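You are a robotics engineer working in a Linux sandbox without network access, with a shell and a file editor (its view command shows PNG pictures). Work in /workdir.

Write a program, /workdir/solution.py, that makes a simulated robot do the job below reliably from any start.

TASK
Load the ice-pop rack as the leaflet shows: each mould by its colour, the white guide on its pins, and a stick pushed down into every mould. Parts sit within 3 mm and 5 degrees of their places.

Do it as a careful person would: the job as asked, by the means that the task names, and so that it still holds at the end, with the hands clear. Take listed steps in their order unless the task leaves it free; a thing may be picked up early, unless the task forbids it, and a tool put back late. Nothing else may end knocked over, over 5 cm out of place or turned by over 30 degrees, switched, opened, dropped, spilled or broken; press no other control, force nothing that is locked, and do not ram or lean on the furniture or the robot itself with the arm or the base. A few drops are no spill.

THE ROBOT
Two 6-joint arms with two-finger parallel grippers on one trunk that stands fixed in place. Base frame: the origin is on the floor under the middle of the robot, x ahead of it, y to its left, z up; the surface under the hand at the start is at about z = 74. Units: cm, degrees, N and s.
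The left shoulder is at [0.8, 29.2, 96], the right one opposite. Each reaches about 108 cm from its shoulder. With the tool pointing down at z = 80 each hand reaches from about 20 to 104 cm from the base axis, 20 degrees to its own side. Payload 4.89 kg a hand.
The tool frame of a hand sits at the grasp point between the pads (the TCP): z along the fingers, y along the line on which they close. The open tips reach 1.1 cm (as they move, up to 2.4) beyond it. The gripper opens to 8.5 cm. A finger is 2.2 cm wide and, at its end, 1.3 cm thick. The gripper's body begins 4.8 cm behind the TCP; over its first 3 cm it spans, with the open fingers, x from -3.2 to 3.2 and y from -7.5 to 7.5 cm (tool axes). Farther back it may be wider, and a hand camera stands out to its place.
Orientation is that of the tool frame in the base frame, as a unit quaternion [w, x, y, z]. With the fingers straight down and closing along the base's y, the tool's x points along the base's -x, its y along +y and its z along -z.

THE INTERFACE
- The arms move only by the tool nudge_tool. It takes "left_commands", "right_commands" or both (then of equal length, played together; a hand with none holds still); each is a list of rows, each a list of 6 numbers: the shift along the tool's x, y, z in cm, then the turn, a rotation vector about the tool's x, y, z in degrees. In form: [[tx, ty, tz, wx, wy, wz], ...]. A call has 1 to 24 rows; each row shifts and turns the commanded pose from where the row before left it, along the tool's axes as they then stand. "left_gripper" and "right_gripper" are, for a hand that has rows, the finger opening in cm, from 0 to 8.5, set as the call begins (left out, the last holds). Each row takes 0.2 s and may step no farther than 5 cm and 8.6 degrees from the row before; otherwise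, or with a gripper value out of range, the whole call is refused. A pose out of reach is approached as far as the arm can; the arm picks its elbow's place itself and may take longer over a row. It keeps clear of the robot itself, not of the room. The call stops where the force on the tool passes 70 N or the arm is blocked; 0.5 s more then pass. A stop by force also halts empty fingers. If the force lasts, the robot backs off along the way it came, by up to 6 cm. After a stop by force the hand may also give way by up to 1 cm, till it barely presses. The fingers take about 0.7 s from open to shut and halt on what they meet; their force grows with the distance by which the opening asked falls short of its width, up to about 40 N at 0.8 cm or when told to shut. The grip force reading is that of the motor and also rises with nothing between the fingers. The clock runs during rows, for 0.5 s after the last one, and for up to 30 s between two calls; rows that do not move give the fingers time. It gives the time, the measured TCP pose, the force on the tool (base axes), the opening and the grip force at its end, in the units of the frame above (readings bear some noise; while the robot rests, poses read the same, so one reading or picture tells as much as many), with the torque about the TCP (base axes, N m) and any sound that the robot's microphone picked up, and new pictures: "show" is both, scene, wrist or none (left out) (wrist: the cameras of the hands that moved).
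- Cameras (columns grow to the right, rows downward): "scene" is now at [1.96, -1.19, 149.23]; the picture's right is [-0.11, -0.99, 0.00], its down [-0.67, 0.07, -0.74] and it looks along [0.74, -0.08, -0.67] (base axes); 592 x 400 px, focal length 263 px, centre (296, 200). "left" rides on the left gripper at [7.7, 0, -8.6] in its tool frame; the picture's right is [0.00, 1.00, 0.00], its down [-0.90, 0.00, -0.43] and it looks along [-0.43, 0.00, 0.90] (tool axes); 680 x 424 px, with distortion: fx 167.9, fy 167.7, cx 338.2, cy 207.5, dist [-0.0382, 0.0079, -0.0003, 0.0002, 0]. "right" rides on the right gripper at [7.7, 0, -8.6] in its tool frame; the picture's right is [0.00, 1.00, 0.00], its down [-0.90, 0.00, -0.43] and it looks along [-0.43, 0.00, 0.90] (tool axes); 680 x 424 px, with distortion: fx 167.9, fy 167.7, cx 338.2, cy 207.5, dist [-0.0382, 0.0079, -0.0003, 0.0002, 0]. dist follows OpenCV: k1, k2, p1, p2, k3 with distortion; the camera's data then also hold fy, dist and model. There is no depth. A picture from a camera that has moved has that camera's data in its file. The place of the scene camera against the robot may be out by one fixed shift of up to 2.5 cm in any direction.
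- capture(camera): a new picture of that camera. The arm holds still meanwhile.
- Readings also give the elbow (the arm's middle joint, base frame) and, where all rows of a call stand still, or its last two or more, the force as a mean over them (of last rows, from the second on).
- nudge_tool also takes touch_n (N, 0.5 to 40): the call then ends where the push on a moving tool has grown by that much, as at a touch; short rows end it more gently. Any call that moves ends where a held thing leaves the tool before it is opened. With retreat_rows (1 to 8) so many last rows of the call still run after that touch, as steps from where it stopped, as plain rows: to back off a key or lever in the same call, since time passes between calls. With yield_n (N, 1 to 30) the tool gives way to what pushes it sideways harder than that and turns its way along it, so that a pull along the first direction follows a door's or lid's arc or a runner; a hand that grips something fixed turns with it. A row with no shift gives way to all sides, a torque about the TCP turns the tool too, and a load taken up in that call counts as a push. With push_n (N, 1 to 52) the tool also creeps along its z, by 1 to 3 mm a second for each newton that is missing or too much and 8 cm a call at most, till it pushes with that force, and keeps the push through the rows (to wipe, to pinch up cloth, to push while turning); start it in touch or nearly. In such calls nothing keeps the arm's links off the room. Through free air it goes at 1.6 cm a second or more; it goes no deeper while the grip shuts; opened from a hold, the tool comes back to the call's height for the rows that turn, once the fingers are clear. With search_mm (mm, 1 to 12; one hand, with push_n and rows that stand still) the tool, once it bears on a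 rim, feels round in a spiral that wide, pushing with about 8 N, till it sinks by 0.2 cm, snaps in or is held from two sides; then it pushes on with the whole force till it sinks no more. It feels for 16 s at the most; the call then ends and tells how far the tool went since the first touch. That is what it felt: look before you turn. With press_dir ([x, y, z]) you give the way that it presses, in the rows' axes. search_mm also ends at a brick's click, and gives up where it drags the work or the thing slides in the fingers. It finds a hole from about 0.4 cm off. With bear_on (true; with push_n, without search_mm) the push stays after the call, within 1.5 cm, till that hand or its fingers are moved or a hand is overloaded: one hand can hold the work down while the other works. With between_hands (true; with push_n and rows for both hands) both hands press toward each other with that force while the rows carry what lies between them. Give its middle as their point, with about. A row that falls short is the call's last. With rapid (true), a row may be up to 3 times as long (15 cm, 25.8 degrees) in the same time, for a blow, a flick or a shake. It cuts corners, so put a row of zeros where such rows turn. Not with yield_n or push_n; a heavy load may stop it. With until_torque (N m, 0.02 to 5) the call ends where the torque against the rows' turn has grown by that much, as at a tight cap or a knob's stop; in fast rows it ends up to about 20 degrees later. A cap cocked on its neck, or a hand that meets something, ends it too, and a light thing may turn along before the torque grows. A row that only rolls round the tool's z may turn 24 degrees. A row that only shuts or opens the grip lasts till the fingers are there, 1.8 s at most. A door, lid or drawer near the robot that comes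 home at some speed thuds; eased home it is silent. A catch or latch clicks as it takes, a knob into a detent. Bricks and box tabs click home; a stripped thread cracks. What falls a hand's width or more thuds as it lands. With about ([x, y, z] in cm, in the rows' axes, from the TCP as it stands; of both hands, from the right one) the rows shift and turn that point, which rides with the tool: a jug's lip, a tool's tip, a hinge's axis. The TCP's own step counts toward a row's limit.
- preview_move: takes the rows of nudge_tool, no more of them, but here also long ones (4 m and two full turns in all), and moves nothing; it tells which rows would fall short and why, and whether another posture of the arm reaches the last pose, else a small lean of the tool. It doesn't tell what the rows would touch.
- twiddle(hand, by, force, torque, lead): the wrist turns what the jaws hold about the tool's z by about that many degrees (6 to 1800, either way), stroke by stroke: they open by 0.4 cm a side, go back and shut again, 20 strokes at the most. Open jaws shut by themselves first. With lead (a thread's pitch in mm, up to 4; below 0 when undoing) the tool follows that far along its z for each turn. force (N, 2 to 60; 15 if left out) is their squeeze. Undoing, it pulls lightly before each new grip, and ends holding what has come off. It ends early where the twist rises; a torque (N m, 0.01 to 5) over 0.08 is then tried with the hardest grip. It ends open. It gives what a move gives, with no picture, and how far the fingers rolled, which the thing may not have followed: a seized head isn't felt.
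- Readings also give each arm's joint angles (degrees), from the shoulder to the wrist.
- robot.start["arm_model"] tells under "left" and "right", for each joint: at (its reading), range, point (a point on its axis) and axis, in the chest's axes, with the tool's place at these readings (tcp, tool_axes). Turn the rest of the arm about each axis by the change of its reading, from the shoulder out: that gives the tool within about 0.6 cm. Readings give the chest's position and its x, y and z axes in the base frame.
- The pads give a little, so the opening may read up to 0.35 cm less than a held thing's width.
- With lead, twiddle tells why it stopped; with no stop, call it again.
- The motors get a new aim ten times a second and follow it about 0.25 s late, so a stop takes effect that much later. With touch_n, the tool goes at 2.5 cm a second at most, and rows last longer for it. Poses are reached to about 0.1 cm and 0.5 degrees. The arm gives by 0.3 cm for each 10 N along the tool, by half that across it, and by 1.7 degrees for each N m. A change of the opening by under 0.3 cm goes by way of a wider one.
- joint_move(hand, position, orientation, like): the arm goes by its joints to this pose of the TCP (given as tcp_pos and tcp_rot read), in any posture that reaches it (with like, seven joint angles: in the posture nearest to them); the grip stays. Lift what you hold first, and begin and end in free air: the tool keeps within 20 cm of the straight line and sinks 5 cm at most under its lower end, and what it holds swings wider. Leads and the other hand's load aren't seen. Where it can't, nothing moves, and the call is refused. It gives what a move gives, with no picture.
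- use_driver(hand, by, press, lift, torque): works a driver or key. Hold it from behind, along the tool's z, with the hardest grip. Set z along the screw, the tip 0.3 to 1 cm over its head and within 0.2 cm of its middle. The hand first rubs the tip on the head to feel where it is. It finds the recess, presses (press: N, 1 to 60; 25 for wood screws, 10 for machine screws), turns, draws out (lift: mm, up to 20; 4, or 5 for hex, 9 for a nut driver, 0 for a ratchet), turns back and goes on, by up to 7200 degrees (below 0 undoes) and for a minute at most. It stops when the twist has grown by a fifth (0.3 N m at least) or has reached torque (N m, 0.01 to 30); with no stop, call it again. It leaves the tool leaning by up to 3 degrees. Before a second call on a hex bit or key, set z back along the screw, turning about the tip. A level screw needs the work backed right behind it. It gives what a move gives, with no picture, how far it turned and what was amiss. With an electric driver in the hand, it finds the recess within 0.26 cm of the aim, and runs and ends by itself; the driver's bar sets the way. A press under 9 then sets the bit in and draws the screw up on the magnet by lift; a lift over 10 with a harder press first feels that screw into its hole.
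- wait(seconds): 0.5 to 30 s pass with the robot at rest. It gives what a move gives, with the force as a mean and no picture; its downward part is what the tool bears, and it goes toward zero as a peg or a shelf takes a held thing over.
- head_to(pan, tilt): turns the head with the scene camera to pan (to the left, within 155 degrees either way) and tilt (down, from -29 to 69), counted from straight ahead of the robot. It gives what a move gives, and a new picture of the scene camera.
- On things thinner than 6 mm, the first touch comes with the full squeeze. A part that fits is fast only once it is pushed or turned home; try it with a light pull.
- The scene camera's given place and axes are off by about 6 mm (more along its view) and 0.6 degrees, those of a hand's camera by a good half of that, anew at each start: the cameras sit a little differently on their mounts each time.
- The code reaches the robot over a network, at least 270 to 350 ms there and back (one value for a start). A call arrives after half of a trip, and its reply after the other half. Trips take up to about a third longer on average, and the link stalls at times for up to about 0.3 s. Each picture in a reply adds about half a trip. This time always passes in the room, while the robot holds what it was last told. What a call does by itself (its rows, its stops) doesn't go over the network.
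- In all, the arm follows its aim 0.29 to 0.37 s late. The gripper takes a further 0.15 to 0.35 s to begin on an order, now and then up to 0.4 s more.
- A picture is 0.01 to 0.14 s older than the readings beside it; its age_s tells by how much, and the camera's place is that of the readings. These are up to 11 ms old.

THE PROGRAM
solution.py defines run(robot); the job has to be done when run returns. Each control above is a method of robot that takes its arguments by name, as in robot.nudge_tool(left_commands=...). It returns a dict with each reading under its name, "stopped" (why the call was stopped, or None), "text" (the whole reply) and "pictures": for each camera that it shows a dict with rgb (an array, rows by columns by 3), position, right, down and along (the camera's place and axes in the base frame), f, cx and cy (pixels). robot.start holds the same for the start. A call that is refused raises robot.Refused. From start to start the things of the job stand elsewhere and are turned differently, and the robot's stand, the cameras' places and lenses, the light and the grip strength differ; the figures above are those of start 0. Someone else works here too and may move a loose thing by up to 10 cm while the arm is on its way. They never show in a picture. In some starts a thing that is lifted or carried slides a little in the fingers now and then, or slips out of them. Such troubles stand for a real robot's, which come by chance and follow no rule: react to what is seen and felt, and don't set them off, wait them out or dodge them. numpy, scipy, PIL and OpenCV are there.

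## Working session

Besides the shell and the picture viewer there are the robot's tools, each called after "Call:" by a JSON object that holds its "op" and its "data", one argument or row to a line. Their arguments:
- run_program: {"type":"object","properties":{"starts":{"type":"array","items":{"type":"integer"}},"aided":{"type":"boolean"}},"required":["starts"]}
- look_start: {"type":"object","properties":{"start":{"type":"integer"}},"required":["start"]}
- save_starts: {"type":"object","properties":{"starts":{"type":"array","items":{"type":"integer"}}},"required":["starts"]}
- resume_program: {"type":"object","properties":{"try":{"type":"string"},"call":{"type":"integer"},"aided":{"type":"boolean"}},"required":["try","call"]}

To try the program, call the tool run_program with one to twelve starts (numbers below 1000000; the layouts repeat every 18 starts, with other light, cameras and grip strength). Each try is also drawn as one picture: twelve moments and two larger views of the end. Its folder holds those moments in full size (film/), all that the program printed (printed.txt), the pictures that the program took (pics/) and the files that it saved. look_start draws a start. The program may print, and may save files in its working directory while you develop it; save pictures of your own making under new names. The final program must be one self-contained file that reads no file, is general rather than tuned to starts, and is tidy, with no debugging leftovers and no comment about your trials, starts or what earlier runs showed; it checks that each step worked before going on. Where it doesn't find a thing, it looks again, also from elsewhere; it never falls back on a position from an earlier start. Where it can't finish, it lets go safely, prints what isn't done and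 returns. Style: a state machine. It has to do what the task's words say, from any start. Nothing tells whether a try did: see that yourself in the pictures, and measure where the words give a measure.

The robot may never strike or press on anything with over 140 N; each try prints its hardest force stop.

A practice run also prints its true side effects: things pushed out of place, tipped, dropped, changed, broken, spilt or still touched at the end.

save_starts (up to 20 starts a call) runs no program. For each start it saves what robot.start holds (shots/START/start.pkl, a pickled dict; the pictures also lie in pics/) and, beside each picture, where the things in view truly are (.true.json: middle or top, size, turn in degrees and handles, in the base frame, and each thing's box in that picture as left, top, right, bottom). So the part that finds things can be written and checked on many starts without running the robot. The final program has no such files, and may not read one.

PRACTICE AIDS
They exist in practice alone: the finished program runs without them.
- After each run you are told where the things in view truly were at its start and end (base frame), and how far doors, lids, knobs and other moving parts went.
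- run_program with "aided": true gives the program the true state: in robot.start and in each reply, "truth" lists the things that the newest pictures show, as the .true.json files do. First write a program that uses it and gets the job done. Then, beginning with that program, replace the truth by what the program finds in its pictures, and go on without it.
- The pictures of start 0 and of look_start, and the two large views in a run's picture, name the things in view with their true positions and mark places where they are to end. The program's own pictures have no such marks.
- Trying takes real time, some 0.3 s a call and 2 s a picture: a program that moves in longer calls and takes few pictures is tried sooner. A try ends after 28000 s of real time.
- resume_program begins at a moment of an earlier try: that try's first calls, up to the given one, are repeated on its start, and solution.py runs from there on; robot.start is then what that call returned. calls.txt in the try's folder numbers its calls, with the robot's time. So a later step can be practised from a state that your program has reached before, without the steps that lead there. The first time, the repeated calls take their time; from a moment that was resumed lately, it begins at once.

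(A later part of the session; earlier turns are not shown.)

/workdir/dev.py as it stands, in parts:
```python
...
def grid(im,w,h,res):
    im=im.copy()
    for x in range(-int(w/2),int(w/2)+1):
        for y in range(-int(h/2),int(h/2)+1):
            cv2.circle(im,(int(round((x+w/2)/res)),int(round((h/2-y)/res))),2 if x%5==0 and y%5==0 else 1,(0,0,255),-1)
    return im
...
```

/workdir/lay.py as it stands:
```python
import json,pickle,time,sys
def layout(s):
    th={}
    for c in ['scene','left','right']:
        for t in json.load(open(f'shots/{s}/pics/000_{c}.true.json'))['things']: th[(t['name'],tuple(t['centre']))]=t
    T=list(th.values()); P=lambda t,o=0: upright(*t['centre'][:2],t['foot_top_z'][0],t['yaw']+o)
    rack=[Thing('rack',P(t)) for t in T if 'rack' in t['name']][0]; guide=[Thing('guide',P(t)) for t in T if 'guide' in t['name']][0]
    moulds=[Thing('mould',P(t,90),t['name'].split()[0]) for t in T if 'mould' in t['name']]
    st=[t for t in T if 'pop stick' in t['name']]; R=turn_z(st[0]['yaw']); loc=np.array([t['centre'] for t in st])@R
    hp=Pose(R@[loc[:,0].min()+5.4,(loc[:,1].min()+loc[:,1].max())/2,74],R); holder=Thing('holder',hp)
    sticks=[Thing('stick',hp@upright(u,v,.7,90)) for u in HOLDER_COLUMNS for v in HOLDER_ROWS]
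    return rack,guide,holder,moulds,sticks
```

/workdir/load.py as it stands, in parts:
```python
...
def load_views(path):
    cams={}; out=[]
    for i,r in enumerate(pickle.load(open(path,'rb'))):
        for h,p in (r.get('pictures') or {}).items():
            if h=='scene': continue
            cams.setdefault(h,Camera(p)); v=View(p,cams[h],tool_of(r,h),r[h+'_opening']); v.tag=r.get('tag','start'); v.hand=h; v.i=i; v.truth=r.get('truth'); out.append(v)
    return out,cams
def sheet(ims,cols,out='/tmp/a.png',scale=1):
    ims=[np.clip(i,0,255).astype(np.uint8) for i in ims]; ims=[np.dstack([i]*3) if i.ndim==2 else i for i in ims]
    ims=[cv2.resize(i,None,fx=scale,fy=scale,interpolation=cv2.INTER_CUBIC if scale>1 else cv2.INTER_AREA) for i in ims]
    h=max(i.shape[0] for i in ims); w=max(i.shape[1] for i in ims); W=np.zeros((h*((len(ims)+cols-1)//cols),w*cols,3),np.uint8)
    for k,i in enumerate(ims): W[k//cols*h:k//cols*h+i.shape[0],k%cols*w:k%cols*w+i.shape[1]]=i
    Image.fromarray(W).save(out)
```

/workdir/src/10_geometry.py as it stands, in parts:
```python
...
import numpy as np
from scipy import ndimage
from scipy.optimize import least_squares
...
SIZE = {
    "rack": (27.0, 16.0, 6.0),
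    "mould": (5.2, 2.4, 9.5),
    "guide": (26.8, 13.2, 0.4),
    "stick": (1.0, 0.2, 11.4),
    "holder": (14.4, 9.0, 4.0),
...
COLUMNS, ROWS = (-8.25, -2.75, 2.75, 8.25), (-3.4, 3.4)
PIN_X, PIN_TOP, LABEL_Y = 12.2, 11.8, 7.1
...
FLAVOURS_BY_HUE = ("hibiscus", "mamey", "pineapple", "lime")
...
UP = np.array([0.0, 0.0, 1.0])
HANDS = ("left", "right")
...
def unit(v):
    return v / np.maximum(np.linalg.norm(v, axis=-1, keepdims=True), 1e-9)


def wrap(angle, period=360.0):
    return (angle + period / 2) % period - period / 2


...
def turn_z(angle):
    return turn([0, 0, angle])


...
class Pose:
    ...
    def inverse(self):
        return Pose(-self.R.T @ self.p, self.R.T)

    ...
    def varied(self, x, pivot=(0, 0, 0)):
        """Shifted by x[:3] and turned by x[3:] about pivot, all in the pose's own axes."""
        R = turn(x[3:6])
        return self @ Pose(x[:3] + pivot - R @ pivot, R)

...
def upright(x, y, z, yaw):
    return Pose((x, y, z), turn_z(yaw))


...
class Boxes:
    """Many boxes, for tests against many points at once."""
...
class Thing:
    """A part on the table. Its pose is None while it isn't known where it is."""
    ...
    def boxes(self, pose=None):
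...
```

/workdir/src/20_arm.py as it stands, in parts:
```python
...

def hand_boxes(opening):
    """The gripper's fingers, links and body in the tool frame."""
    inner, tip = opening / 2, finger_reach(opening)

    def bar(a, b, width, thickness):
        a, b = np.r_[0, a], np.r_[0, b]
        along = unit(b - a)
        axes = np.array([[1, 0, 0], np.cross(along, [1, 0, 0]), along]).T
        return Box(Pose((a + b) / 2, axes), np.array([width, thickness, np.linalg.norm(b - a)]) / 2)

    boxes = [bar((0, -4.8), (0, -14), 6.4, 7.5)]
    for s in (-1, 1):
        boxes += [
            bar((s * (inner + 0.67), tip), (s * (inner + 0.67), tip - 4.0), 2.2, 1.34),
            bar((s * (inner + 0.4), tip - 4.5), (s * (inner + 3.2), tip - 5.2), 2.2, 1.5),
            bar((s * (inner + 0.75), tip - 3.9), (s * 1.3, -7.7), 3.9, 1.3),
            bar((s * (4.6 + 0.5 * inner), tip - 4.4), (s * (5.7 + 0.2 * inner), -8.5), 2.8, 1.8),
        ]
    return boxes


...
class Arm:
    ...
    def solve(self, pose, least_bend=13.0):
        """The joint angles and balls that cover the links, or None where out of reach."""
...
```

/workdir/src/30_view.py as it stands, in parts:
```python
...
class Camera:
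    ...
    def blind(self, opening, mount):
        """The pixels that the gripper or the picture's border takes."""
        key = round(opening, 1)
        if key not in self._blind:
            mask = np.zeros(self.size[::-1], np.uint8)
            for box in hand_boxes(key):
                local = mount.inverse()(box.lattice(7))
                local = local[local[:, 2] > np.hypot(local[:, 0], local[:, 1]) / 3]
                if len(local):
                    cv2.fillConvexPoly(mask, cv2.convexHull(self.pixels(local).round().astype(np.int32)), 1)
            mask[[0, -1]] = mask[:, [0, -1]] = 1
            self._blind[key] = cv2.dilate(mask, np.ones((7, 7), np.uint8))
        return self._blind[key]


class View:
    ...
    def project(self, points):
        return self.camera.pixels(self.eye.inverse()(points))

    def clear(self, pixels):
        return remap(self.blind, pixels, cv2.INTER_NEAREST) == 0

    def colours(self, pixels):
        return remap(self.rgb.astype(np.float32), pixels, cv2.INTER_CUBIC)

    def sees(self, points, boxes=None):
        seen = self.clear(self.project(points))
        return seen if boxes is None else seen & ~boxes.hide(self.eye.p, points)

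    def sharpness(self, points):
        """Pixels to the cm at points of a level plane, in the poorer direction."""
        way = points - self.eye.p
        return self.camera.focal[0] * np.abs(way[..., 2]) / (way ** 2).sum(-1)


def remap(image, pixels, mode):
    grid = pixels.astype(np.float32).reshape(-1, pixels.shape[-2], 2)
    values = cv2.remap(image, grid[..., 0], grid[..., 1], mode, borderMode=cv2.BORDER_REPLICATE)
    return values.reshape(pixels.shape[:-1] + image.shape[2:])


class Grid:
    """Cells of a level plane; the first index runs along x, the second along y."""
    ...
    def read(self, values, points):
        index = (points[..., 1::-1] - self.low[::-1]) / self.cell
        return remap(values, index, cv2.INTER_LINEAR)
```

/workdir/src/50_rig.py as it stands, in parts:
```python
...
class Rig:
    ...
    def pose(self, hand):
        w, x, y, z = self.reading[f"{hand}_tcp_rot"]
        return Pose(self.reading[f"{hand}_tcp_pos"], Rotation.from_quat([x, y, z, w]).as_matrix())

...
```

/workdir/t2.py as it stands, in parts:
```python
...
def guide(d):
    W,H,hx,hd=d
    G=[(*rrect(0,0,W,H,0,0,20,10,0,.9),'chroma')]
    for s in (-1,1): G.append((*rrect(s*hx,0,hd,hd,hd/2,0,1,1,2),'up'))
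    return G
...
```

View /tmp/a.png

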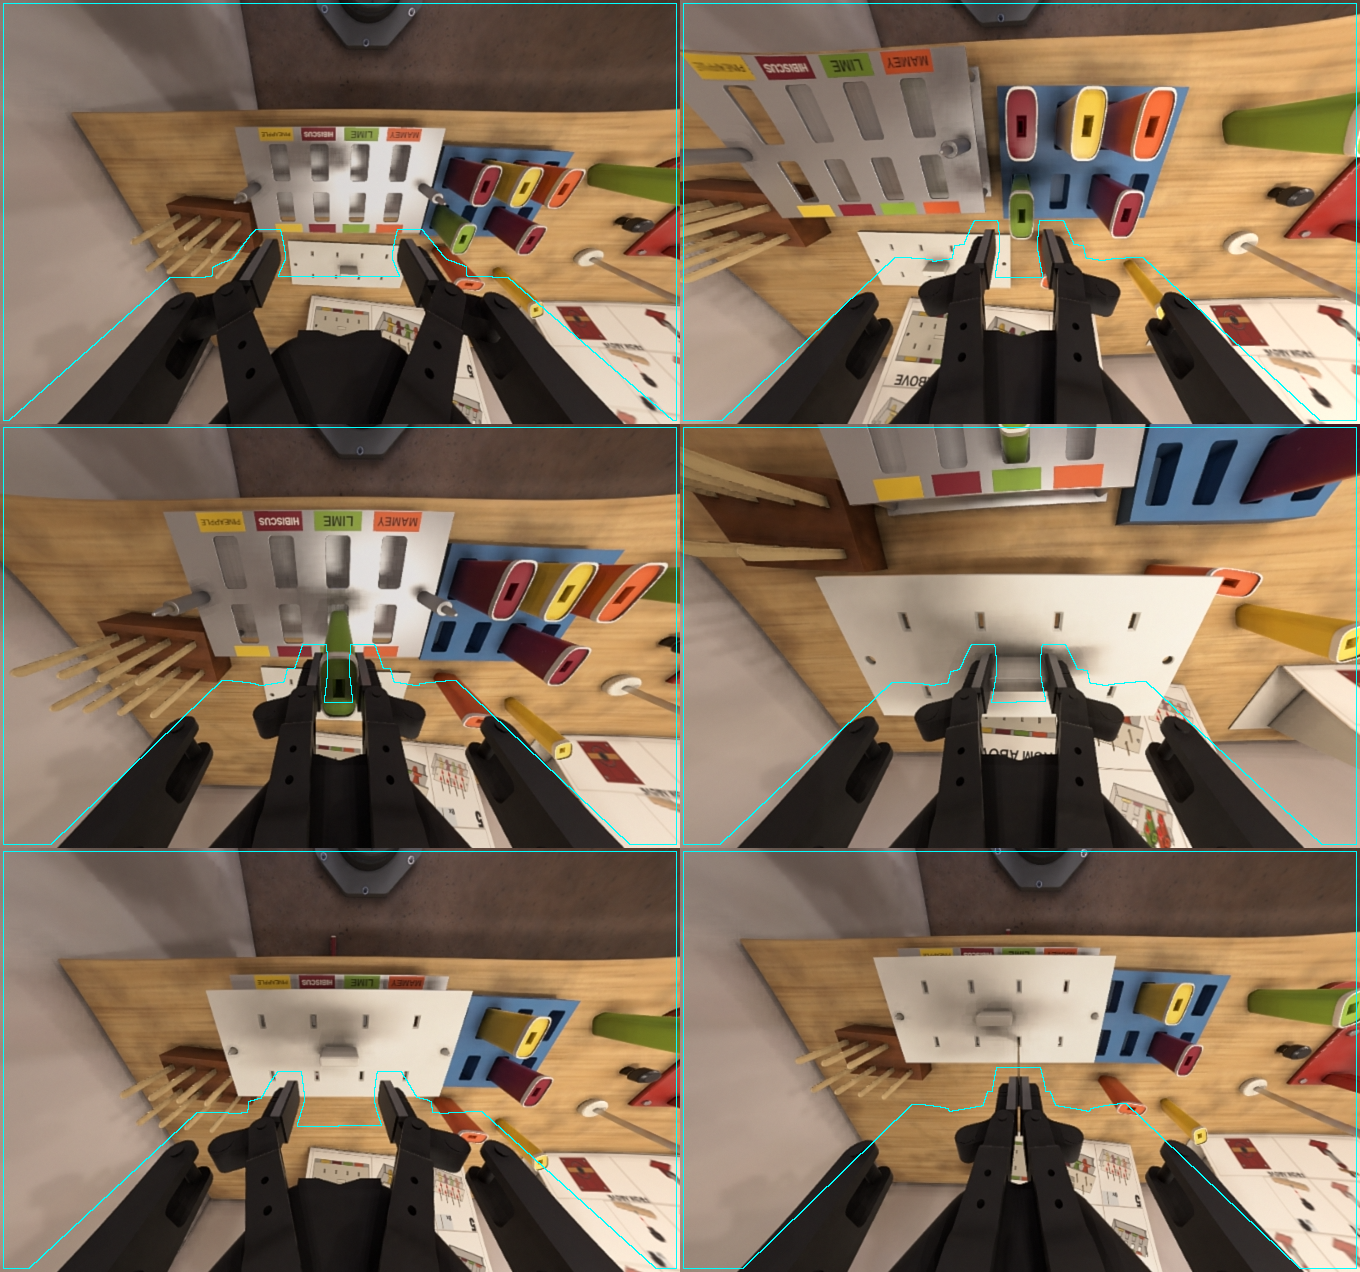

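```bash
cd /workdir && python3 - <<'E'
s=open('/workdir/src/20_arm.py').read()
s=s.replace('def hand_boxes(opening):','def hand_boxes(opening, palm=4.8):').replace('bar((0, -4.8), (0, -14), 6.4, 7.5)','bar((0, -palm), (0, -14), 6.4, 7.5)')
open('/workdir/src/20_arm.py','w').write(s)
s=open('/workdir/src/30_view.py').read()
s=s.replace('hand_boxes(key):','hand_boxes(key, palm=6.1):').replace('np.ones((7, 7), np.uint8)','np.ones((5, 5), np.uint8)')
s=s.replace('''        return remap(self.rgb.astype(np.float32), pixels, cv2.INTER_CUBIC)''','''        return remap(self.rgb, pixels, cv2.INTER_CUBIC).astype(np.float32)''')
open('/workdir/src/30_view.py','w').write(s)
s=open('/workdir/src/10_geometry.py').read()
s=s.replace('from scipy import ndimage','from scipy import fft, ndimage')
open('/workdir/src/10_geometry.py','w').write(s)
E
cat > src/32_edges.py <<'E'

# ---------------------------------------------------------------------------------- edges

ANY, COLOUR, DARK_INSIDE, WHITE_INSIDE, WHITE_LINE = range(5)


@dataclass
class Edges:
    """Points on a thing's edges, with the edge's direction, its outward side and its look."""
    points: np.ndarray
    along: np.ndarray
    outward: np.ndarray
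    looks: np.ndarray

    def __add__(self, other):
        return Edges(*(np.concatenate(pair) for pair in zip(vars(self).values(), vars(other).values())))

    def __getitem__(self, chosen):
        return Edges(*(values[chosen] for values in vars(self).values()))

    def at(self, pose):
        return Edges(pose(self.points), self.along @ pose.R.T, self.outward @ pose.R.T, self.looks)


def level_edges(points, outward, centres, z, look):
    points = np.array([[x + a, y + b, z] for x, y in centres for a, b in points])
    outward = unit(np.tile(np.c_[outward, np.zeros(len(outward))], (len(centres), 1)))
    return Edges(points, np.cross(outward, UP), outward, np.full(len(points), look))


def oblong(size, z, look, counts, centres=((0, 0),), span=0.8):
    """The straight sides of rectangles; counts are the points on a long and on a short side."""
    points, outward = [], []
    for axis, side in itertools.product((0, 1), (-1, 1)):
        for t in np.linspace(-span, span, counts[axis]) if counts[axis] > 1 else [0] * counts[axis]:
            points.append(np.roll([t, side], axis) * np.array(size[:2]) / 2)
            outward.append(np.roll([0, side], axis))
    return level_edges(points, outward, centres, z, look)


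def oval(size, z, look, count, centres=((0, 0),), power=2):
    """Ellipses or, with a higher power, their squarer kin; the points are evenly spread."""
    angles, half = np.linspace(0, 2 * np.pi, 400), np.array(size[:2]) / 2
    circle = np.c_[np.cos(angles), np.sin(angles)]
    curve = circle / (np.abs(circle) ** power).sum(1, keepdims=True) ** (1 / power)
    way = np.r_[0, np.linalg.norm(np.diff(curve * half, axis=0), axis=1).cumsum()]
    curve = curve[np.searchsorted(way, np.arange(count) * way[-1] / count)]
    return level_edges(curve * half, np.sign(curve) * np.abs(curve) ** (power - 1) / half, centres, z, look)


PLACES = tuple(itertools.product(COLUMNS, ROWS))
LABELS = tuple(itertools.product(COLUMNS, (-LABEL_Y, LABEL_Y)))
TOP = {"rack": 5.97, "mould": 9.5, "guide": 0.4, "holder": 4.0}
SOCKET = (1.55, 0.75)
RIM = oval((5.07, 2.27), TOP["mould"], WHITE_LINE, 32, power=4)
EDGES = {
    "rack": (oblong((2.42, 5.07), TOP["rack"], ANY, (2, 4), PLACES, 0.6)
             + oblong((4.4, 1.58), TOP["rack"], COLOUR, (4, 1), LABELS, 0.7)
             + oblong(SIZE["rack"], TOP["rack"], ANY, (0, 10), span=0.9)),
    "mould": RIM + oblong(SOCKET, TOP["mould"] - 0.1, DARK_INSIDE, (3, 2), span=0.5),
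    "guide": (oblong(SIZE["guide"], TOP["guide"], WHITE_INSIDE, (24, 14), span=0.92)
              + oblong((0.64, 1.45), TOP["guide"], DARK_INSIDE, (1, 2), PLACES, 0.4)),
    "holder": oblong(SIZE["holder"], TOP["holder"], DARK_INSIDE, (22, 14), span=0.9),
}


@dataclass
class Sighting:
    """Where a view shows points of a thing's edges, as lines through pixels."""
    view: View
    points: np.ndarray
    pixels: np.ndarray
    normals: np.ndarray
    sought: int

    def misses(self, pose):
        return ((self.view.project(pose(self.points)) - self.pixels) * self.normals).sum(1)


def edge_responses(profiles):
    """For colour profiles across edges, with four samples to a pixel: how much each look fits."""
    slope = 4 * ndimage.gaussian_filter1d(profiles, 2.5, axis=1, order=1)
    whiteness = profiles[..., 1:].min(2)
    return np.stack([
        np.linalg.norm(slope, axis=2),
        np.linalg.norm(slope - slope.mean(2, keepdims=True), axis=2),
        slope.sum(2) / 1.7,
        -6 * ndimage.gaussian_filter1d(whiteness, 2.5, axis=1, order=1),
        -40 * ndimage.gaussian_filter1d(whiteness, 3.5, axis=1, order=2),
    ])


def sight(view, edges, pose, reach, boxes=None):
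    """Seek each edge that should be in view, up to reach (cm) from where the pose has it."""
    placed = edges.at(pose)
    pixels = view.project(placed.points)
    along = unit(view.project(placed.points + 0.01 * placed.along) - pixels)
    normals = along[:, ::-1] * [-1, 1]
    scale = ((view.project(placed.points + 0.01 * placed.outward) - pixels) * normals).sum(1) / 0.01
    normals *= np.where(scale < 0, -1, 1)[:, None]
    limits = np.clip(reach * np.abs(scale), 1.2, 12)
    offsets = np.arange(-4 * math.ceil(limits.max() + 2), 4 * math.ceil(limits.max() + 2) + 1) / 4
    lines = pixels[:, None] + offsets[:, None] * normals[:, None]
    profiles = sum(view.colours(lines + side * along[:, None]) for side in (-0.8, 0, 0.8)) / 3
    index = np.arange(len(pixels))
    response = edge_responses(profiles)[edges.looks, index]
    before, here, after = response[:, :-2], response[:, 1:-1], response[:, 2:]
    nearness = np.abs(offsets[1:-1]) / limits[:, None]
    peaks = (here >= before) & (here > after) & (nearness <= 1) & view.clear(lines)[:, 1:-1]
    merit = np.where(peaks, here * (1 - 0.4 * nearness ** 2), 0)
    best = merit.argmax(1)
    a, b, c = before[index, best], here[index, best], after[index, best]
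    found = offsets[best + 1] + (a - c) / np.minimum(a - 2 * b + c, -1e-6) / 8
    sought = view.sees(placed.points, boxes) & (np.abs(scale) > 2.0)
    good = sought & (merit[index, best] > 5)
    return Sighting(view, edges.points[good], (pixels + found[:, None] * normals)[good], normals[good], sought.sum())


def edge_field(view, grid, z, blur):
    """The edges of a view laid on a level plane: doubled directions, of length 1 at the most."""
    pixels = view.project(grid.points(z))
    image = cv2.GaussianBlur(view.colours(pixels), (0, 0), 0.7)
    slope = (cv2.Sobel(image, -1, 0, 1) + 1j * cv2.Sobel(image, -1, 1, 0)) / 8
    field = (slope ** 2).sum(2) / ((np.abs(slope) ** 2).sum(2) + 6.0 ** 2)
    return ndimage.gaussian_filter(field * view.clear(pixels), blur / grid.cell), image


def spectrum(grid, points, values):
    """The transform of values that are spread at points round the origin, for correlating."""
    stencil = np.zeros((len(grid.xs), len(grid.ys)), np.complex64)
    np.add.at(stencil, tuple(np.round(points[:, :2] / grid.cell).astype(int).T), values)
    return np.conj(fft.fft2(stencil)) / len(points)


def scan(kind, views, grid, z, slack=0.5):
    """How well the top of that kind of thing fits at height z, for each yaw and cell."""
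    edges = RIM if kind == "mould" else EDGES[kind]
    yaws = np.arange(0, 180, {"mould": 15, "holder": 6}.get(kind, 3))
    window = np.ones((2 * round(slack / grid.cell) + 1,) * 2, np.uint8)
    layers = []
    for view in views:
        field, image = edge_field(view, grid, z, 0.7 * grid.cell)
        points = grid.points(z)
        seen = cv2.blur(view.clear(view.project(points)).astype(np.float32),
                        (round(SIZE[kind][1] / grid.cell),) * 2)
        weight = (np.minimum(view.sharpness(points), 7) * seen ** 2).astype(np.float32)
        layers.append((fft.fft2(field.astype(np.complex64)), fft.fft2(np.log(image.sum(2) + 40)), weight))
    scores = np.zeros((len(yaws), len(grid.xs), len(grid.ys)), np.float32)
    for k, yaw in enumerate(yaws):
        placed = edges.at(upright(0, 0, 0, yaw))
        outline = spectrum(grid, placed.points, (placed.outward @ [1, 1j, 0]) ** 2)
        if kind == "mould":
            ring, pit = (oval(size, 0, ANY, 24).points @ turn_z(yaw).T for size in ((3.4, 1.6), (0.9, 0.2)))
            socket = spectrum(grid, ring, 1) - spectrum(grid, pit, 1)
        for field, lightness, weight in layers:
            score = np.maximum(fft.ifft2(field * outline).real, 0)
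            if kind == "mould":
                score = score * np.clip(fft.ifft2(lightness * socket).real / 0.35, 0, 1)
            scores[k] += weight * cv2.dilate(score.astype(np.float32), window) + 0.1 * weight * score
    return yaws, scores / (1.1 * sum(layer[2] for layer in layers) + 2)


def candidates(kind, views, grid, foot, count):
    """The likeliest poses of that kind of thing, standing at height foot, with their scores."""
    yaws, scores = scan(kind, views, grid, foot + TOP[kind])
    best, found = scores.max(0), []
    while len(found) < count:
        i, j = np.unravel_index(best.argmax(), best.shape)
        found.append((float(best[i, j]), upright(grid.xs[i], grid.ys[j], foot, yaws[scores[:, i, j].argmax()])))
        best[np.hypot(grid.xs[:, None] - grid.xs[i], grid.ys - grid.ys[j]) < 2.4] = 0
    return found
E
cat > t8.py <<'E'
exec(open('load.py').read())
import os
for s in map(int,sys.argv[1:]):
    vs,cams=load_views(glob.glob(f'runs/00[67]_start{s}/log.pkl')[0]); rack,guide,holder,moulds,sticks=layout(s)
    vs=[v for v in vs if v.tag=='over']; t0=time.time(); out=[]
    for t in (rack,guide,holder):
        c=candidates(t.kind,vs,Grid((42,-76),(122,52),1/3),74,4)
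        out.append(t.kind+' '+' '.join(f"{'*' if np.linalg.norm((p.p-t.pose.p)[:2])<1.2 and abs(wrap(p.yaw-t.pose.yaw,180))<7 else ''}{sc:.2f}" for sc,p in c))
    c=candidates('mould',vs,Grid((42,-76),(122,52),.2),74.25,12)
    out.append(' '.join(f"{'*' if any(np.linalg.norm((p.p-t.pose.p)[:2])<1 and abs(wrap(p.yaw-t.pose.yaw,180))<16 for t in moulds) else ''}{sc:.2f}" for sc,p in c))
    print(s,' | '.join(out),round(time.time()-t0,1))
E
python3 t8.py 0 1 2 3 4 5 6 7 8
```

```text
0 rack *0.61 0.41 0.39 0.31 | guide *0.54 0.32 0.30 0.25 | holder 0.52 0.46 0.45 0.45 | *0.77 *0.75 *0.74 *0.67 *0.65 *0.64 *0.62 *0.47 0.41 0.38 0.34 0.31 3.5
1 rack *0.55 0.37 0.36 0.26 | guide *0.51 0.32 0.30 0.29 | holder 0.49 0.48 0.45 0.43 | *0.78 *0.74 *0.70 *0.66 *0.66 *0.65 *0.61 *0.57 0.42 0.39 0.29 0.28 3.1
2 rack *0.57 0.41 0.38 0.28 | guide *0.51 0.32 0.32 0.29 | holder 0.53 0.44 0.44 0.41 | *0.74 *0.72 *0.69 *0.68 *0.66 *0.66 *0.60 *0.60 0.34 0.32 0.32 0.30 3.3
3 rack *0.55 0.38 0.38 0.28 | guide *0.31 0.22 0.22 0.21 | holder 0.48 0.42 0.41 0.39 | *0.79 *0.73 *0.68 *0.68 *0.66 *0.65 *0.63 *0.61 0.32 0.32 0.28 0.25 3.6
4 rack *0.62 0.42 0.41 0.29 | guide *0.55 0.32 0.29 0.28 | holder 0.50 0.43 0.42 0.42 | *0.79 *0.77 *0.73 *0.67 *0.66 *0.63 *0.62 *0.58 0.31 0.30 0.29 0.28 3.9
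5 rack *0.60 0.41 0.37 0.29 | guide *0.48 0.29 0.29 0.26 | holder 0.51 0.45 *0.43 0.42 | *0.70 *0.68 *0.66 *0.62 *0.62 *0.62 *0.57 *0.51 0.34 0.28 0.28 0.27 3.2
6 rack *0.59 0.39 0.38 0.27 | guide *0.57 0.32 0.32 0.27 | holder 0.48 0.47 0.43 0.43 | *0.75 *0.71 *0.70 *0.70 *0.69 *0.69 *0.67 *0.67 0.37 0.29 0.28 0.27 3.3
7 rack *0.54 0.37 0.34 0.27 | guide *0.54 0.36 0.34 0.29 | holder 0.48 0.43 0.41 0.39 | *0.73 *0.71 *0.70 *0.68 *0.66 *0.65 *0.62 *0.57 0.34 0.31 0.31 0.29 4.3
8 rack *0.60 0.41 0.38 0.28 | guide *0.55 0.34 0.31 0.26 | holder 0.50 0.45 0.45 0.41 | *0.80 *0.76 *0.74 *0.73 *0.68 *0.64 *0.63 *0.59 0.33 0.32 0.31 0.31 3.5
```

```bash
cd /workdir && cat > t9.py <<'E'
exec(open('load.py').read())
def col(vs,pts):
    c=np.concatenate([v.colours(v.project(pts))[v.sees(pts)] for v in vs]); return np.median(c,0) if len(c) else np.zeros(3)
def hsv(c):
    h=cv2.cvtColor(np.float32([[c]])/255,cv2.COLOR_RGB2HSV)[0,0]; return f"{wrap(h[0]):4.0f},{h[1]:.2f},{h[2]*255:3.0f}"
print('        wood | holder | floor | guide | hib mam pine lime')
for s in range(9):
    vs,cams=load_views(glob.glob(f'runs/00[67]_start{s}/log.pkl')[0]); rack,guide,holder,moulds,sticks=layout(s)
    for h in HANDS:
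        w=[v for v in vs if v.hand==h and v.tag!='start']
        r=[col(w,guide.pose(oblong((30,16),0,0,(20,10)).points)),col(w,holder.pose(oblong((13,8),4,0,(20,10)).points)),col(w,np.array([[45,y,74.] for y in range(-20,20)])),col(w,guide.pose(oblong((24,11),.4,0,(20,10)).points))]
        r+=[col(w,np.vstack([m.pose(oval((3.6,1.5),9.4,0,12).points) for m in moulds if m.flavour==f])) for f in FLAVOURS_BY_HUE]
        print(s,h[0],' |'.join(hsv(c) for c in r))
E
python3 t9.py
```

```text
        wood | holder | floor | guide | hib mam pine lime
0 l   34,0.47,190 |  23,0.62,117 |   4,0.16, 97 |  40,0.10,239 |  -5,0.61,147 |  17,0.65,216 |  49,0.60,236 |  75,0.57,188
0 r   36,0.47,158 |  23,0.64, 85 |  25,0.31, 71 |  44,0.11,205 |  -6,0.61,135 |  17,0.69,210 |  49,0.62,215 |  78,0.57,165
1 l   41,0.41,188 |  26,0.56,128 |  27,0.24, 82 | 115,0.05,235 |  -6,0.52,157 |  19,0.65,216 |  57,0.52,226 |  81,0.56,194
1 r   35,0.48,217 |  24,0.64,125 |  21,0.30, 93 |  60,0.06,255 |  -6,0.52,186 |  19,0.57,249 |  50,0.48,226 |  75,0.51,230
2 l   36,0.40,235 |  31,0.40,142 |  22,0.28, 98 |   0,0.00,255 | -10,0.58,184 |  15,0.60,252 |  55,0.49,255 |  80,0.53,238
2 r   36,0.42,212 |  23,0.59,103 |  22,0.30, 97 |  53,0.04,254 |  -5,0.55,183 |  20,0.59,252 |  59,0.49,255 |  78,0.53,232
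3 l   33,0.45,233 |  27,0.59,117 |   3,0.21,101 |  43,0.06,247 |  -1,0.46,164 |  15,0.60,232 |  45,0.48,246 |  71,0.52,205
3 r   33,0.44,218 |  22,0.57, 87 |  12,0.28, 88 |  21,0.07,245 |  -8,0.61,162 |  16,0.62,236 |  45,0.50,225 |  73,0.57,204
4 l   33,0.45,208 |  21,0.60,117 |  10,0.22,108 |  37,0.07,255 |  -6,0.59,156 |  16,0.64,240 |  47,0.54,252 |  76,0.56,206
4 r   33,0.45,198 |  22,0.60,108 |  18,0.29, 92 |  33,0.09,243 |  -5,0.51,179 |  18,0.62,243 |  49,0.57,253 |  72,0.54,200
5 l   42,0.39,254 |  22,0.61,178 |  19,0.29,130 |   0,0.00,255 |  -7,0.58,214 |  25,0.52,253 |  59,0.41,254 |  71,0.53,242
5 r   34,0.40,214 |  23,0.57,116 |  22,0.25, 98 |  55,0.05,254 |  -4,0.47,157 |  20,0.46,178 |  37,0.36,181 |  72,0.47,198
6 l   33,0.49,234 |  22,0.64,144 |  16,0.30,108 |  60,0.04,255 |  -3,0.60,185 |  17,0.63,249 |  54,0.50,255 |  72,0.57,221
6 r   33,0.48,205 |  23,0.62,111 |  22,0.27, 92 |  45,0.07,242 |  -2,0.48,174 |  18,0.53,229 |  43,0.42,207 |  72,0.47,205
7 l   32,0.51,175 |  21,0.66,108 |  17,0.28, 88 |  35,0.18,221 |   2,0.47,144 |  17,0.70,216 |  43,0.68,219 |  66,0.59,154
7 r   32,0.51,169 |  22,0.64, 95 |  24,0.32, 78 |  34,0.16,215 |  -3,0.61,153 |  18,0.71,231 |  47,0.63,245 |  72,0.61,185
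8 l   37,0.40,182 |  22,0.56,115 |  18,0.24, 95 | 140,0.01,227 | -11,0.60,146 |  16,0.63,214 |  51,0.53,223 |  81,0.56,172
8 r   36,0.44,181 |  24,0.59, 98 |  29,0.24, 87 |  60,0.04,234 |  -8,0.54,162 |  18,0.64,240 |  52,0.56,252 |  81,0.54,215
```

```bash
cd /workdir && python3 - <<'E'
s=open('/workdir/src/32_edges.py').read()
a=s.index('@dataclass\nclass Sighting'); b=s.index('def edge_responses')
s=s[:a]+'''@dataclass
class Sighting:
    """Where a view shows points of a thing's edges, as lines through pixels."""
    view: View
    points: np.ndarray
    pixels: np.ndarray
    normals: np.ndarray
    sought: int

    def linearise(self, pose):
        """The misses in pixels, and their slopes by the thing's pose and by the camera's."""
        relative = self.view.eye.inverse() @ pose
        local = relative(self.points)
        probes = self.view.camera.pixels(local + 0.01 * np.eye(4, 3, -1)[:, None])
        misses = ((probes - self.pixels) * self.normals).sum(2)
        by_local = (misses[1:] - misses[0]).T / 0.01
        by_point = by_local @ relative.R
        return (misses[0], np.c_[by_point, np.radians(np.cross(self.points, by_point))],
                -np.c_[by_local, np.radians(np.cross(local, by_local))])


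'''+s[b:]
a=s.index('def edge_field')
s=s[:a]+'''@dataclass
class Fit:
    """A pose to be fitted to edges. It may leave its start by about spread, about the pivot."""
    edges: Edges
    start: Pose
    spread: tuple
    boxes: Boxes = None
    pivot: np.ndarray = field(default_factory=lambda: np.zeros(3))
    change: np.ndarray = field(default_factory=lambda: np.zeros(6))
    sought: int = 0
    support: float = 0.0

    @property
    def pose(self):
        return self.start.varied(self.change, self.pivot)

    def slopes(self, by_pose):
        return np.c_[by_pose[:, :3], by_pose[:, 3:] - np.radians(np.cross(self.pivot, by_pose[:, :3]))]


def adjust(fits, views, reach, cameras=()):
    """Fit poses, and the mounts of the given cameras, to the edges that the views show."""
    unknowns = [fit.change for fit in fits] + [camera.error for camera in cameras]
    spread = np.concatenate([fit.spread for fit in fits] + [MOUNT_SPREAD] * len(cameras))
    stiffness = 1 / np.maximum(spread, 1e-4) ** 2
    for width in np.geomspace(reach, 0.12, 5):
        sightings = [(k, sight(view, fit.edges, fit.pose, width, fit.boxes))
                     for k, fit in enumerate(fits) for view in views]
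        for _ in range(3):
            matrix, pull = np.diag(stiffness), stiffness * np.concatenate(unknowns)
            for k, sighting in sightings:
                misses, by_pose, by_camera = sighting.linearise(fits[k].pose)
                slopes, index = fits[k].slopes(by_pose), 6 * k + np.arange(6)
                if sighting.view.camera in cameras:
                    slopes = np.c_[slopes, by_camera]
                    index = np.r_[index, 6 * (len(fits) + cameras.index(sighting.view.camera)) + np.arange(6)]
                weighted = slopes.T * 2 / (1 + (misses / (0.25 + 2 * width)) ** 2)
                matrix[np.ix_(index, index)] += weighted @ slopes
                pull[index] += weighted @ misses
            for unknown, step in zip(unknowns, np.linalg.solve(matrix, pull).reshape(-1, 6)):
                unknown -= step
    for k, fit in enumerate(fits):
        own = [sighting for index, sighting in sightings if index == k]
        fit.sought = sum(sighting.sought for sighting in own)
        fit.support = sum((np.abs(s.linearise(fit.pose)[0]) < 0.9).sum() for s in own) / max(fit.sought, 1)


# ------------------------------------------------------------------------- finding things

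def hsv(colours):
    """Hue in degrees from -180 to 180, saturation and value."""
    values = cv2.cvtColor(np.float32(colours).reshape(-1, 1, 3) / 255, cv2.COLOR_RGB2HSV).reshape(colours.shape)
    return wrap(values[..., 0]), values[..., 1], values[..., 2]


def tint(kind, image):
    """A measure that is greater by 1 or more inside the top of such a thing than round it."""
    if kind == "mould":
        return -np.log(image.sum(2) + 40) / 0.35
    hue, saturation, value = hsv(image)
    if kind == "holder":
        return 2.0 * ((hue > 6) & (hue < 28) & (saturation > 0.45) & (value < 0.75))
    return 2.5 * ((saturation < 0.25) & (value > 0.4))


def edge_field(image):
    """The image's edges as doubled directions, of length 1 at the most."""
    slope = (cv2.Sobel(image, -1, 0, 1) + 1j * cv2.Sobel(image, -1, 1, 0)) / 8
    return ndimage.gaussian_filter((slope ** 2).sum(2) / ((np.abs(slope) ** 2).sum(2) + 6.0 ** 2), 0.7)


def stencil(grid, points, values):
    """The transform of values that are spread at points round the origin, for correlating."""
    image = np.zeros((len(grid.xs), len(grid.ys)), np.complex64)
    np.add.at(image, tuple(np.round(points[:, :2] / grid.cell).astype(int).T), values)
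    return np.conj(fft.fft2(image)) / len(points)


def scan(kind, views, grid, foot):
    """How well the top of that kind of thing fits the views, for each yaw and cell."""
    points, size = grid.points(foot + TOP[kind]), np.array(SIZE[kind][:2])
    layers = []
    for view in views:
        pixels = view.project(points)
        image, clear = cv2.GaussianBlur(view.colours(pixels), (0, 0), 0.7), view.clear(pixels)
        seen = cv2.blur(clear.astype(np.float32), (round(size[1] / grid.cell),) * 2)
        layers.append((fft.fft2(np.complex64(edge_field(image) * clear)), fft.fft2(np.float32(tint(kind, image))),
                       np.float32(np.minimum(view.sharpness(points), 7)) * seen ** 2))
    if kind == "mould":
        edges, yaws = RIM, np.arange(0, 180, 15)
        rings = [oval(ring, 0, ANY, 24) for ring in ((0.9, 0.2), (3.4, 1.6))]
    else:
        edges, yaws = EDGES[kind], np.arange(0, 180, 6 if kind == "holder" else 3)
        rings = [oblong(ring, 0, ANY, (30, 20)) for ring in (size - 1.5, size + 3)]
    slack = np.ones((2 * round(0.5 / grid.cell) + 1,) * 2, np.uint8)
    scores = np.zeros((len(yaws),) + points.shape[:2], np.float32)
    for k, yaw in enumerate(yaws):
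        placed, inner, outer = (e.at(upright(0, 0, 0, yaw)) for e in [edges] + rings)
        outline = stencil(grid, placed.points, (placed.outward @ [1, 1j, 0]) ** 2)
        contrast = stencil(grid, inner.points, 1) - stencil(grid, outer.points, 1)
        for lines, tints, weight in layers:
            score = np.maximum(fft.ifft2(lines * outline).real, 0) * np.clip(fft.ifft2(tints * contrast).real, 0, 1)
            scores[k] += weight * (0.8 * cv2.dilate(score, slack) + 0.2 * score)
    return yaws, scores / (sum(layer[2] for layer in layers) + 2)


def candidates(kind, views, middle, radius, foot, count):
    """The likeliest poses of that kind of thing near a point, with their scores, best first."""
    cell = 0.2 if kind == "mould" else 1 / 3
    half = [cell * fft.next_fast_len(round(2 * (r + SIZE[kind][0] / 2) / cell)) / 2 for r in radius]
    grid = Grid(np.subtract(middle[:2], half), np.add(middle[:2], half) - cell / 2, cell)
    yaws, scores = scan(kind, views, grid, foot)
    best = scores.max(0) * (np.abs(grid.xs - middle[0]) <= radius[0])[:, None] * (np.abs(grid.ys - middle[1]) <= radius[1])
    found = []
    while len(found) < count and best.max() > 0.1:
        i, j = np.unravel_index(best.argmax(), best.shape)
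        found.append((float(best[i, j]), upright(grid.xs[i], grid.ys[j], foot, yaws[scores[:, i, j].argmax()])))
        best[np.hypot(grid.xs[:, None] - grid.xs[i], grid.ys - grid.ys[j]) < 2.4] = 0
    return found
'''
s=s.replace('''PLACES = tuple(''','''MOUNT_SPREAD = (0.25, 0.25, 0.35, 0.4, 0.4, 0.4)
PLACES = tuple(''')
open('/workdir/src/32_edges.py','w').write(s)
E
cat > t8.py <<'E'
exec(open('load.py').read())
for s in map(int,sys.argv[1:]):
    av,cams=load_views(glob.glob(f'runs/00[67]_start{s}/log.pkl')[0]); rack,guide,holder,moulds,sticks=layout(s)
    vs=[v for v in av if v.tag=='over']; t0=time.time(); out=[]; found=[]
    for t in (rack,guide,holder):
        c=candidates(t.kind,vs,(82,-10),(32,55),74,3); found.append(Thing(t.kind,c[0][1]))
        out.append(t.kind+' '+' '.join(f"{'*' if np.linalg.norm((p.p-t.pose.p)[:2])<1.2 and abs(wrap(p.yaw-t.pose.yaw,180))<7 else ''}{sc:.2f}" for sc,p in c))
    c=candidates('mould',vs,(82,-10),(32,55),74.25,10); found+=[Thing('mould',p) for _,p in c]
    out.append(' '.join(f"{'*' if any(np.linalg.norm((p.p-t.pose.p)[:2])<1 and abs(wrap(p.yaw-t.pose.yaw,180))<16 for t in moulds) else ''}{sc:.2f}" for sc,p in c))
    print(s,' | '.join(out),round(time.time()-t0,1)); t0=time.time()
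    vs=[v for v in av if v.tag!='start']
    fits=[Fit(EDGES[t.kind],t.pose,(1,1,.3 if t.kind=='mould' else 0,0,0,10),Boxes([b for o in found[:11] if o is not t for b in o.boxes()])) for t in found]
    adjust(fits,vs,0.9,list(cams.values()))
    for f,t in zip(fits,found):
        m=min([m for m in [rack,guide,holder]+moulds if m.kind==t.kind],key=lambda m:np.linalg.norm(m.pose.p-f.pose.p))
        f.e=np.r_[f.pose.p-m.pose.p,wrap(f.pose.yaw-m.pose.yaw,180)]
    print('   ',*[f.e for f in fits[:3]],'moulds max',np.abs([f.e for f in fits[3:11]]).max(0),'z',np.mean([f.e[2] for f in fits[3:11]]).round(2),'\n    sup',np.array([f.support for f in fits]),[c.error for c in cams.values()],round(time.time()-t0,1))
E
python3 t8.py 0 1 2 3 4 5 6 7 8
```

```text
0 rack *0.39 0.21 0.17 | guide *0.52 0.27 0.24 | holder *0.29 0.28 0.24 | *0.76 *0.75 *0.73 *0.66 *0.63 *0.60 *0.57 *0.41 0.40 0.36 4.9
    [-0.02 -0.11 -0.    0.41] [ 0.04 -0.09  0.    0.3 ] [ 0.12 -0.34  0.    0.45] moulds max [0.06 0.06 0.12 0.72] z -0.07 
    sup [0.98 0.97 0.5  0.96 0.97 0.98 0.96 0.91 0.95 0.95 0.88 0.19 0.33] [array([-0.19,  0.09,  0.01,  0.07,  0.14, -0.17]), array([-0.09,  0.32,  0.26,  0.03, -0.37,  0.1 ])] 3.8
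1 rack *0.46 0.20 0.17 | guide *0.50 0.31 0.28 | holder 0.31 *0.30 0.23 | *0.77 *0.72 *0.67 *0.63 *0.63 *0.61 *0.56 *0.52 0.41 0.38 5.2
    [-0.04  0.11 -0.    0.28] [0.01 0.02 0.   0.18] [0.07 2.53 0.   0.55] moulds max [0.07 0.08 0.11 0.55] z -0.07 
    sup [0.96 0.9  0.4  0.94 0.99 0.98 1.   0.96 0.98 0.97 0.88 0.31 0.25] [array([ 0.05,  0.08,  0.71,  0.18,  0.03, -0.13]), array([ 0.31, -0.13,  0.16,  0.05, -0.13, -0.06])] 3.8
2 rack *0.41 0.23 0.20 | guide *0.50 0.32 0.31 | holder 0.34 0.27 0.25 | *0.72 *0.71 *0.68 *0.67 *0.65 *0.64 *0.59 *0.57 0.33 0.30 5.1
    [-0.08  0.11 -0.   -0.26] [-0.05 -0.01  0.   -0.16] [-0.07 -0.14  0.   -0.08] moulds max [0.04 0.08 0.07 0.74] z -0.05 
    sup [0.95 0.92 0.49 0.96 0.91 0.95 0.99 0.99 0.99 0.9  0.95 0.29 0.22] [array([ 0.3 , -0.26,  0.37,  0.24,  0.09,  0.05]), array([-0.26, -0.14,  0.44, -0.01,  0.26,  0.48])] 3.2
3 rack *0.36 0.18 0.16 | guide *0.29 0.19 0.19 | holder *0.28 0.22 0.20 | *0.78 *0.72 *0.66 *0.66 *0.64 *0.63 *0.61 *0.59 0.30 0.29 6.7
    [ 0.08  0.06 -0.   -0.29] [0.18 0.01 0.   0.22] [-0.95 -0.18  0.    3.74] moulds max [0.09 0.05 0.12 0.47] z -0.06 
    sup [0.97 0.91 0.23 0.96 0.99 0.92 0.97 0.92 0.94 0.99 0.89 0.19 0.28] [array([ 0.44, -0.46,  0.49,  0.19, -0.13,  0.34]), array([ 0.  , -0.35,  0.06,  0.59, -0.32,  0.31])] 4.7
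4 rack *0.41 0.22 0.17 | guide *0.54 0.31 0.28 | holder *0.32 0.24 0.19 | *0.78 *0.75 *0.72 *0.66 *0.64 *0.61 *0.60 *0.55 0.30 0.29 5.4
    [ 0.02 -0.06 -0.    0.31] [ 0.02 -0.11  0.    0.09] [ 0.32 -0.23  0.   -0.83] moulds max [0.05 0.05 0.11 0.4 ] z -0.09 
    sup [0.98 0.98 0.31 0.96 0.97 0.97 0.98 0.86 0.95 0.97 0.93 0.27 0.25] [array([-0.32, -0.14, -0.23,  0.25, -0.16, -0.13]), array([-0.15,  0.08, -0.17,  0.2 , -0.03,  0.12])] 3.7
5 rack *0.44 0.21 0.19 | guide *0.46 0.28 0.27 | holder *0.38 0.25 0.23 | *0.66 *0.65 *0.61 *0.56 *0.56 *0.55 *0.55 *0.48 0.32 0.27 5.0
    [ 0.12  0.   -0.    0.29] [ 0.18 -0.04  0.    0.23] [ 0.05 -0.28  0.   -0.23] moulds max [0.12 0.04 0.09 1.19] z -0.06 
    sup [0.98 0.92 0.43 0.97 0.95 0.96 0.95 0.93 0.97 0.97 0.88 0.26 0.23] [array([ 0.09,  0.01,  0.55,  0.16, -0.5 ,  0.13]), array([-0.11,  0.34,  0.76, -0.  , -0.05, -0.16])] 3.5
6 rack *0.50 0.22 0.16 | guide *0.54 0.31 0.31 | holder *0.31 0.30 0.18 | *0.73 *0.69 *0.68 *0.67 *0.67 *0.66 *0.65 *0.63 0.36 0.27 5.6
    [-0.08  0.04 -0.   -0.54] [0.01 0.01 0.   0.44] [-0.03 -0.25  0.    0.1 ] moulds max [0.08 0.08 0.14 0.33] z -0.08 
    sup [0.98 0.92 0.4  0.99 0.97 0.97 0.97 0.96 0.79 0.94 0.99 0.29 0.27] [array([-0.19,  0.26,  0.58, -0.03,  0.03,  0.03]), array([-0.05, -0.11, -0.47,  0.1 ,  0.16,  0.22])] 3.7
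7 rack *0.47 0.20 0.19 | guide *0.51 0.35 0.32 | holder *0.35 0.24 0.21 | *0.70 *0.67 *0.66 *0.64 *0.64 *0.63 *0.61 *0.55 0.33 0.30 4.8
    [ 0.07  0.01 -0.   -0.13] [ 0.11 -0.02  0.    0.2 ] [ 0.12  0.04  0.   -0.34] moulds max [0.05 0.07 0.08 0.6 ] z -0.06 
    sup [0.98 0.97 0.37 0.97 0.96 0.95 0.99 0.96 1.   0.92 0.91 0.34 0.31] [array([ 0.  , -0.23,  0.11, -0.07, -0.05, -0.05]), array([ 0.02,  0.05,  0.67, -0.11,  0.29,  0.36])] 3.8
8 rack *0.45 0.23 0.18 | guide *0.55 0.33 0.30 | holder *0.36 0.25 0.19 | *0.79 *0.75 *0.73 *0.72 *0.67 *0.62 *0.61 *0.57 0.30 0.30 5.1
    [ 0.01 -0.   -0.   -0.07] [0.1  0.   0.   0.04] [ 0.15 -0.23  0.    0.11] moulds max [0.03 0.04 0.08 0.32] z -0.05 
    sup [0.97 0.96 0.46 0.98 0.96 1.   0.97 0.96 0.96 0.95 0.87 0.23 0.19] [array([-0.02, -0.17,  0.41, -0.02,  0.16,  0.27]), array([ 0.05,  0.02, -0.36,  0.51,  0.06, -0.12])] 3.3
```

```bash
cd /workdir && cat > t10.py <<'E'
exec(open('load.py').read())
ims=[]
for s in (1,3,5):
    av,cams=load_views(glob.glob(f'runs/00[67]_start{s}/log.pkl')[0]); rack,guide,holder,moulds,sticks=layout(s)
    for v in av:
        if v.hand=='right' and v.i in (3,4,6,7):
            c=v.project(holder.pose([[0,0,5]]))[0].astype(int); im=np.pad(v.rgb,((60,60),(80,80),(0,0))); ims.append(im[max(c[1],0):c[1]+120,max(c[0],0):c[0]+160])
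sheet(ims,4,scale=2.1)
E
python3 t10.py
```

```text
(no output)
```

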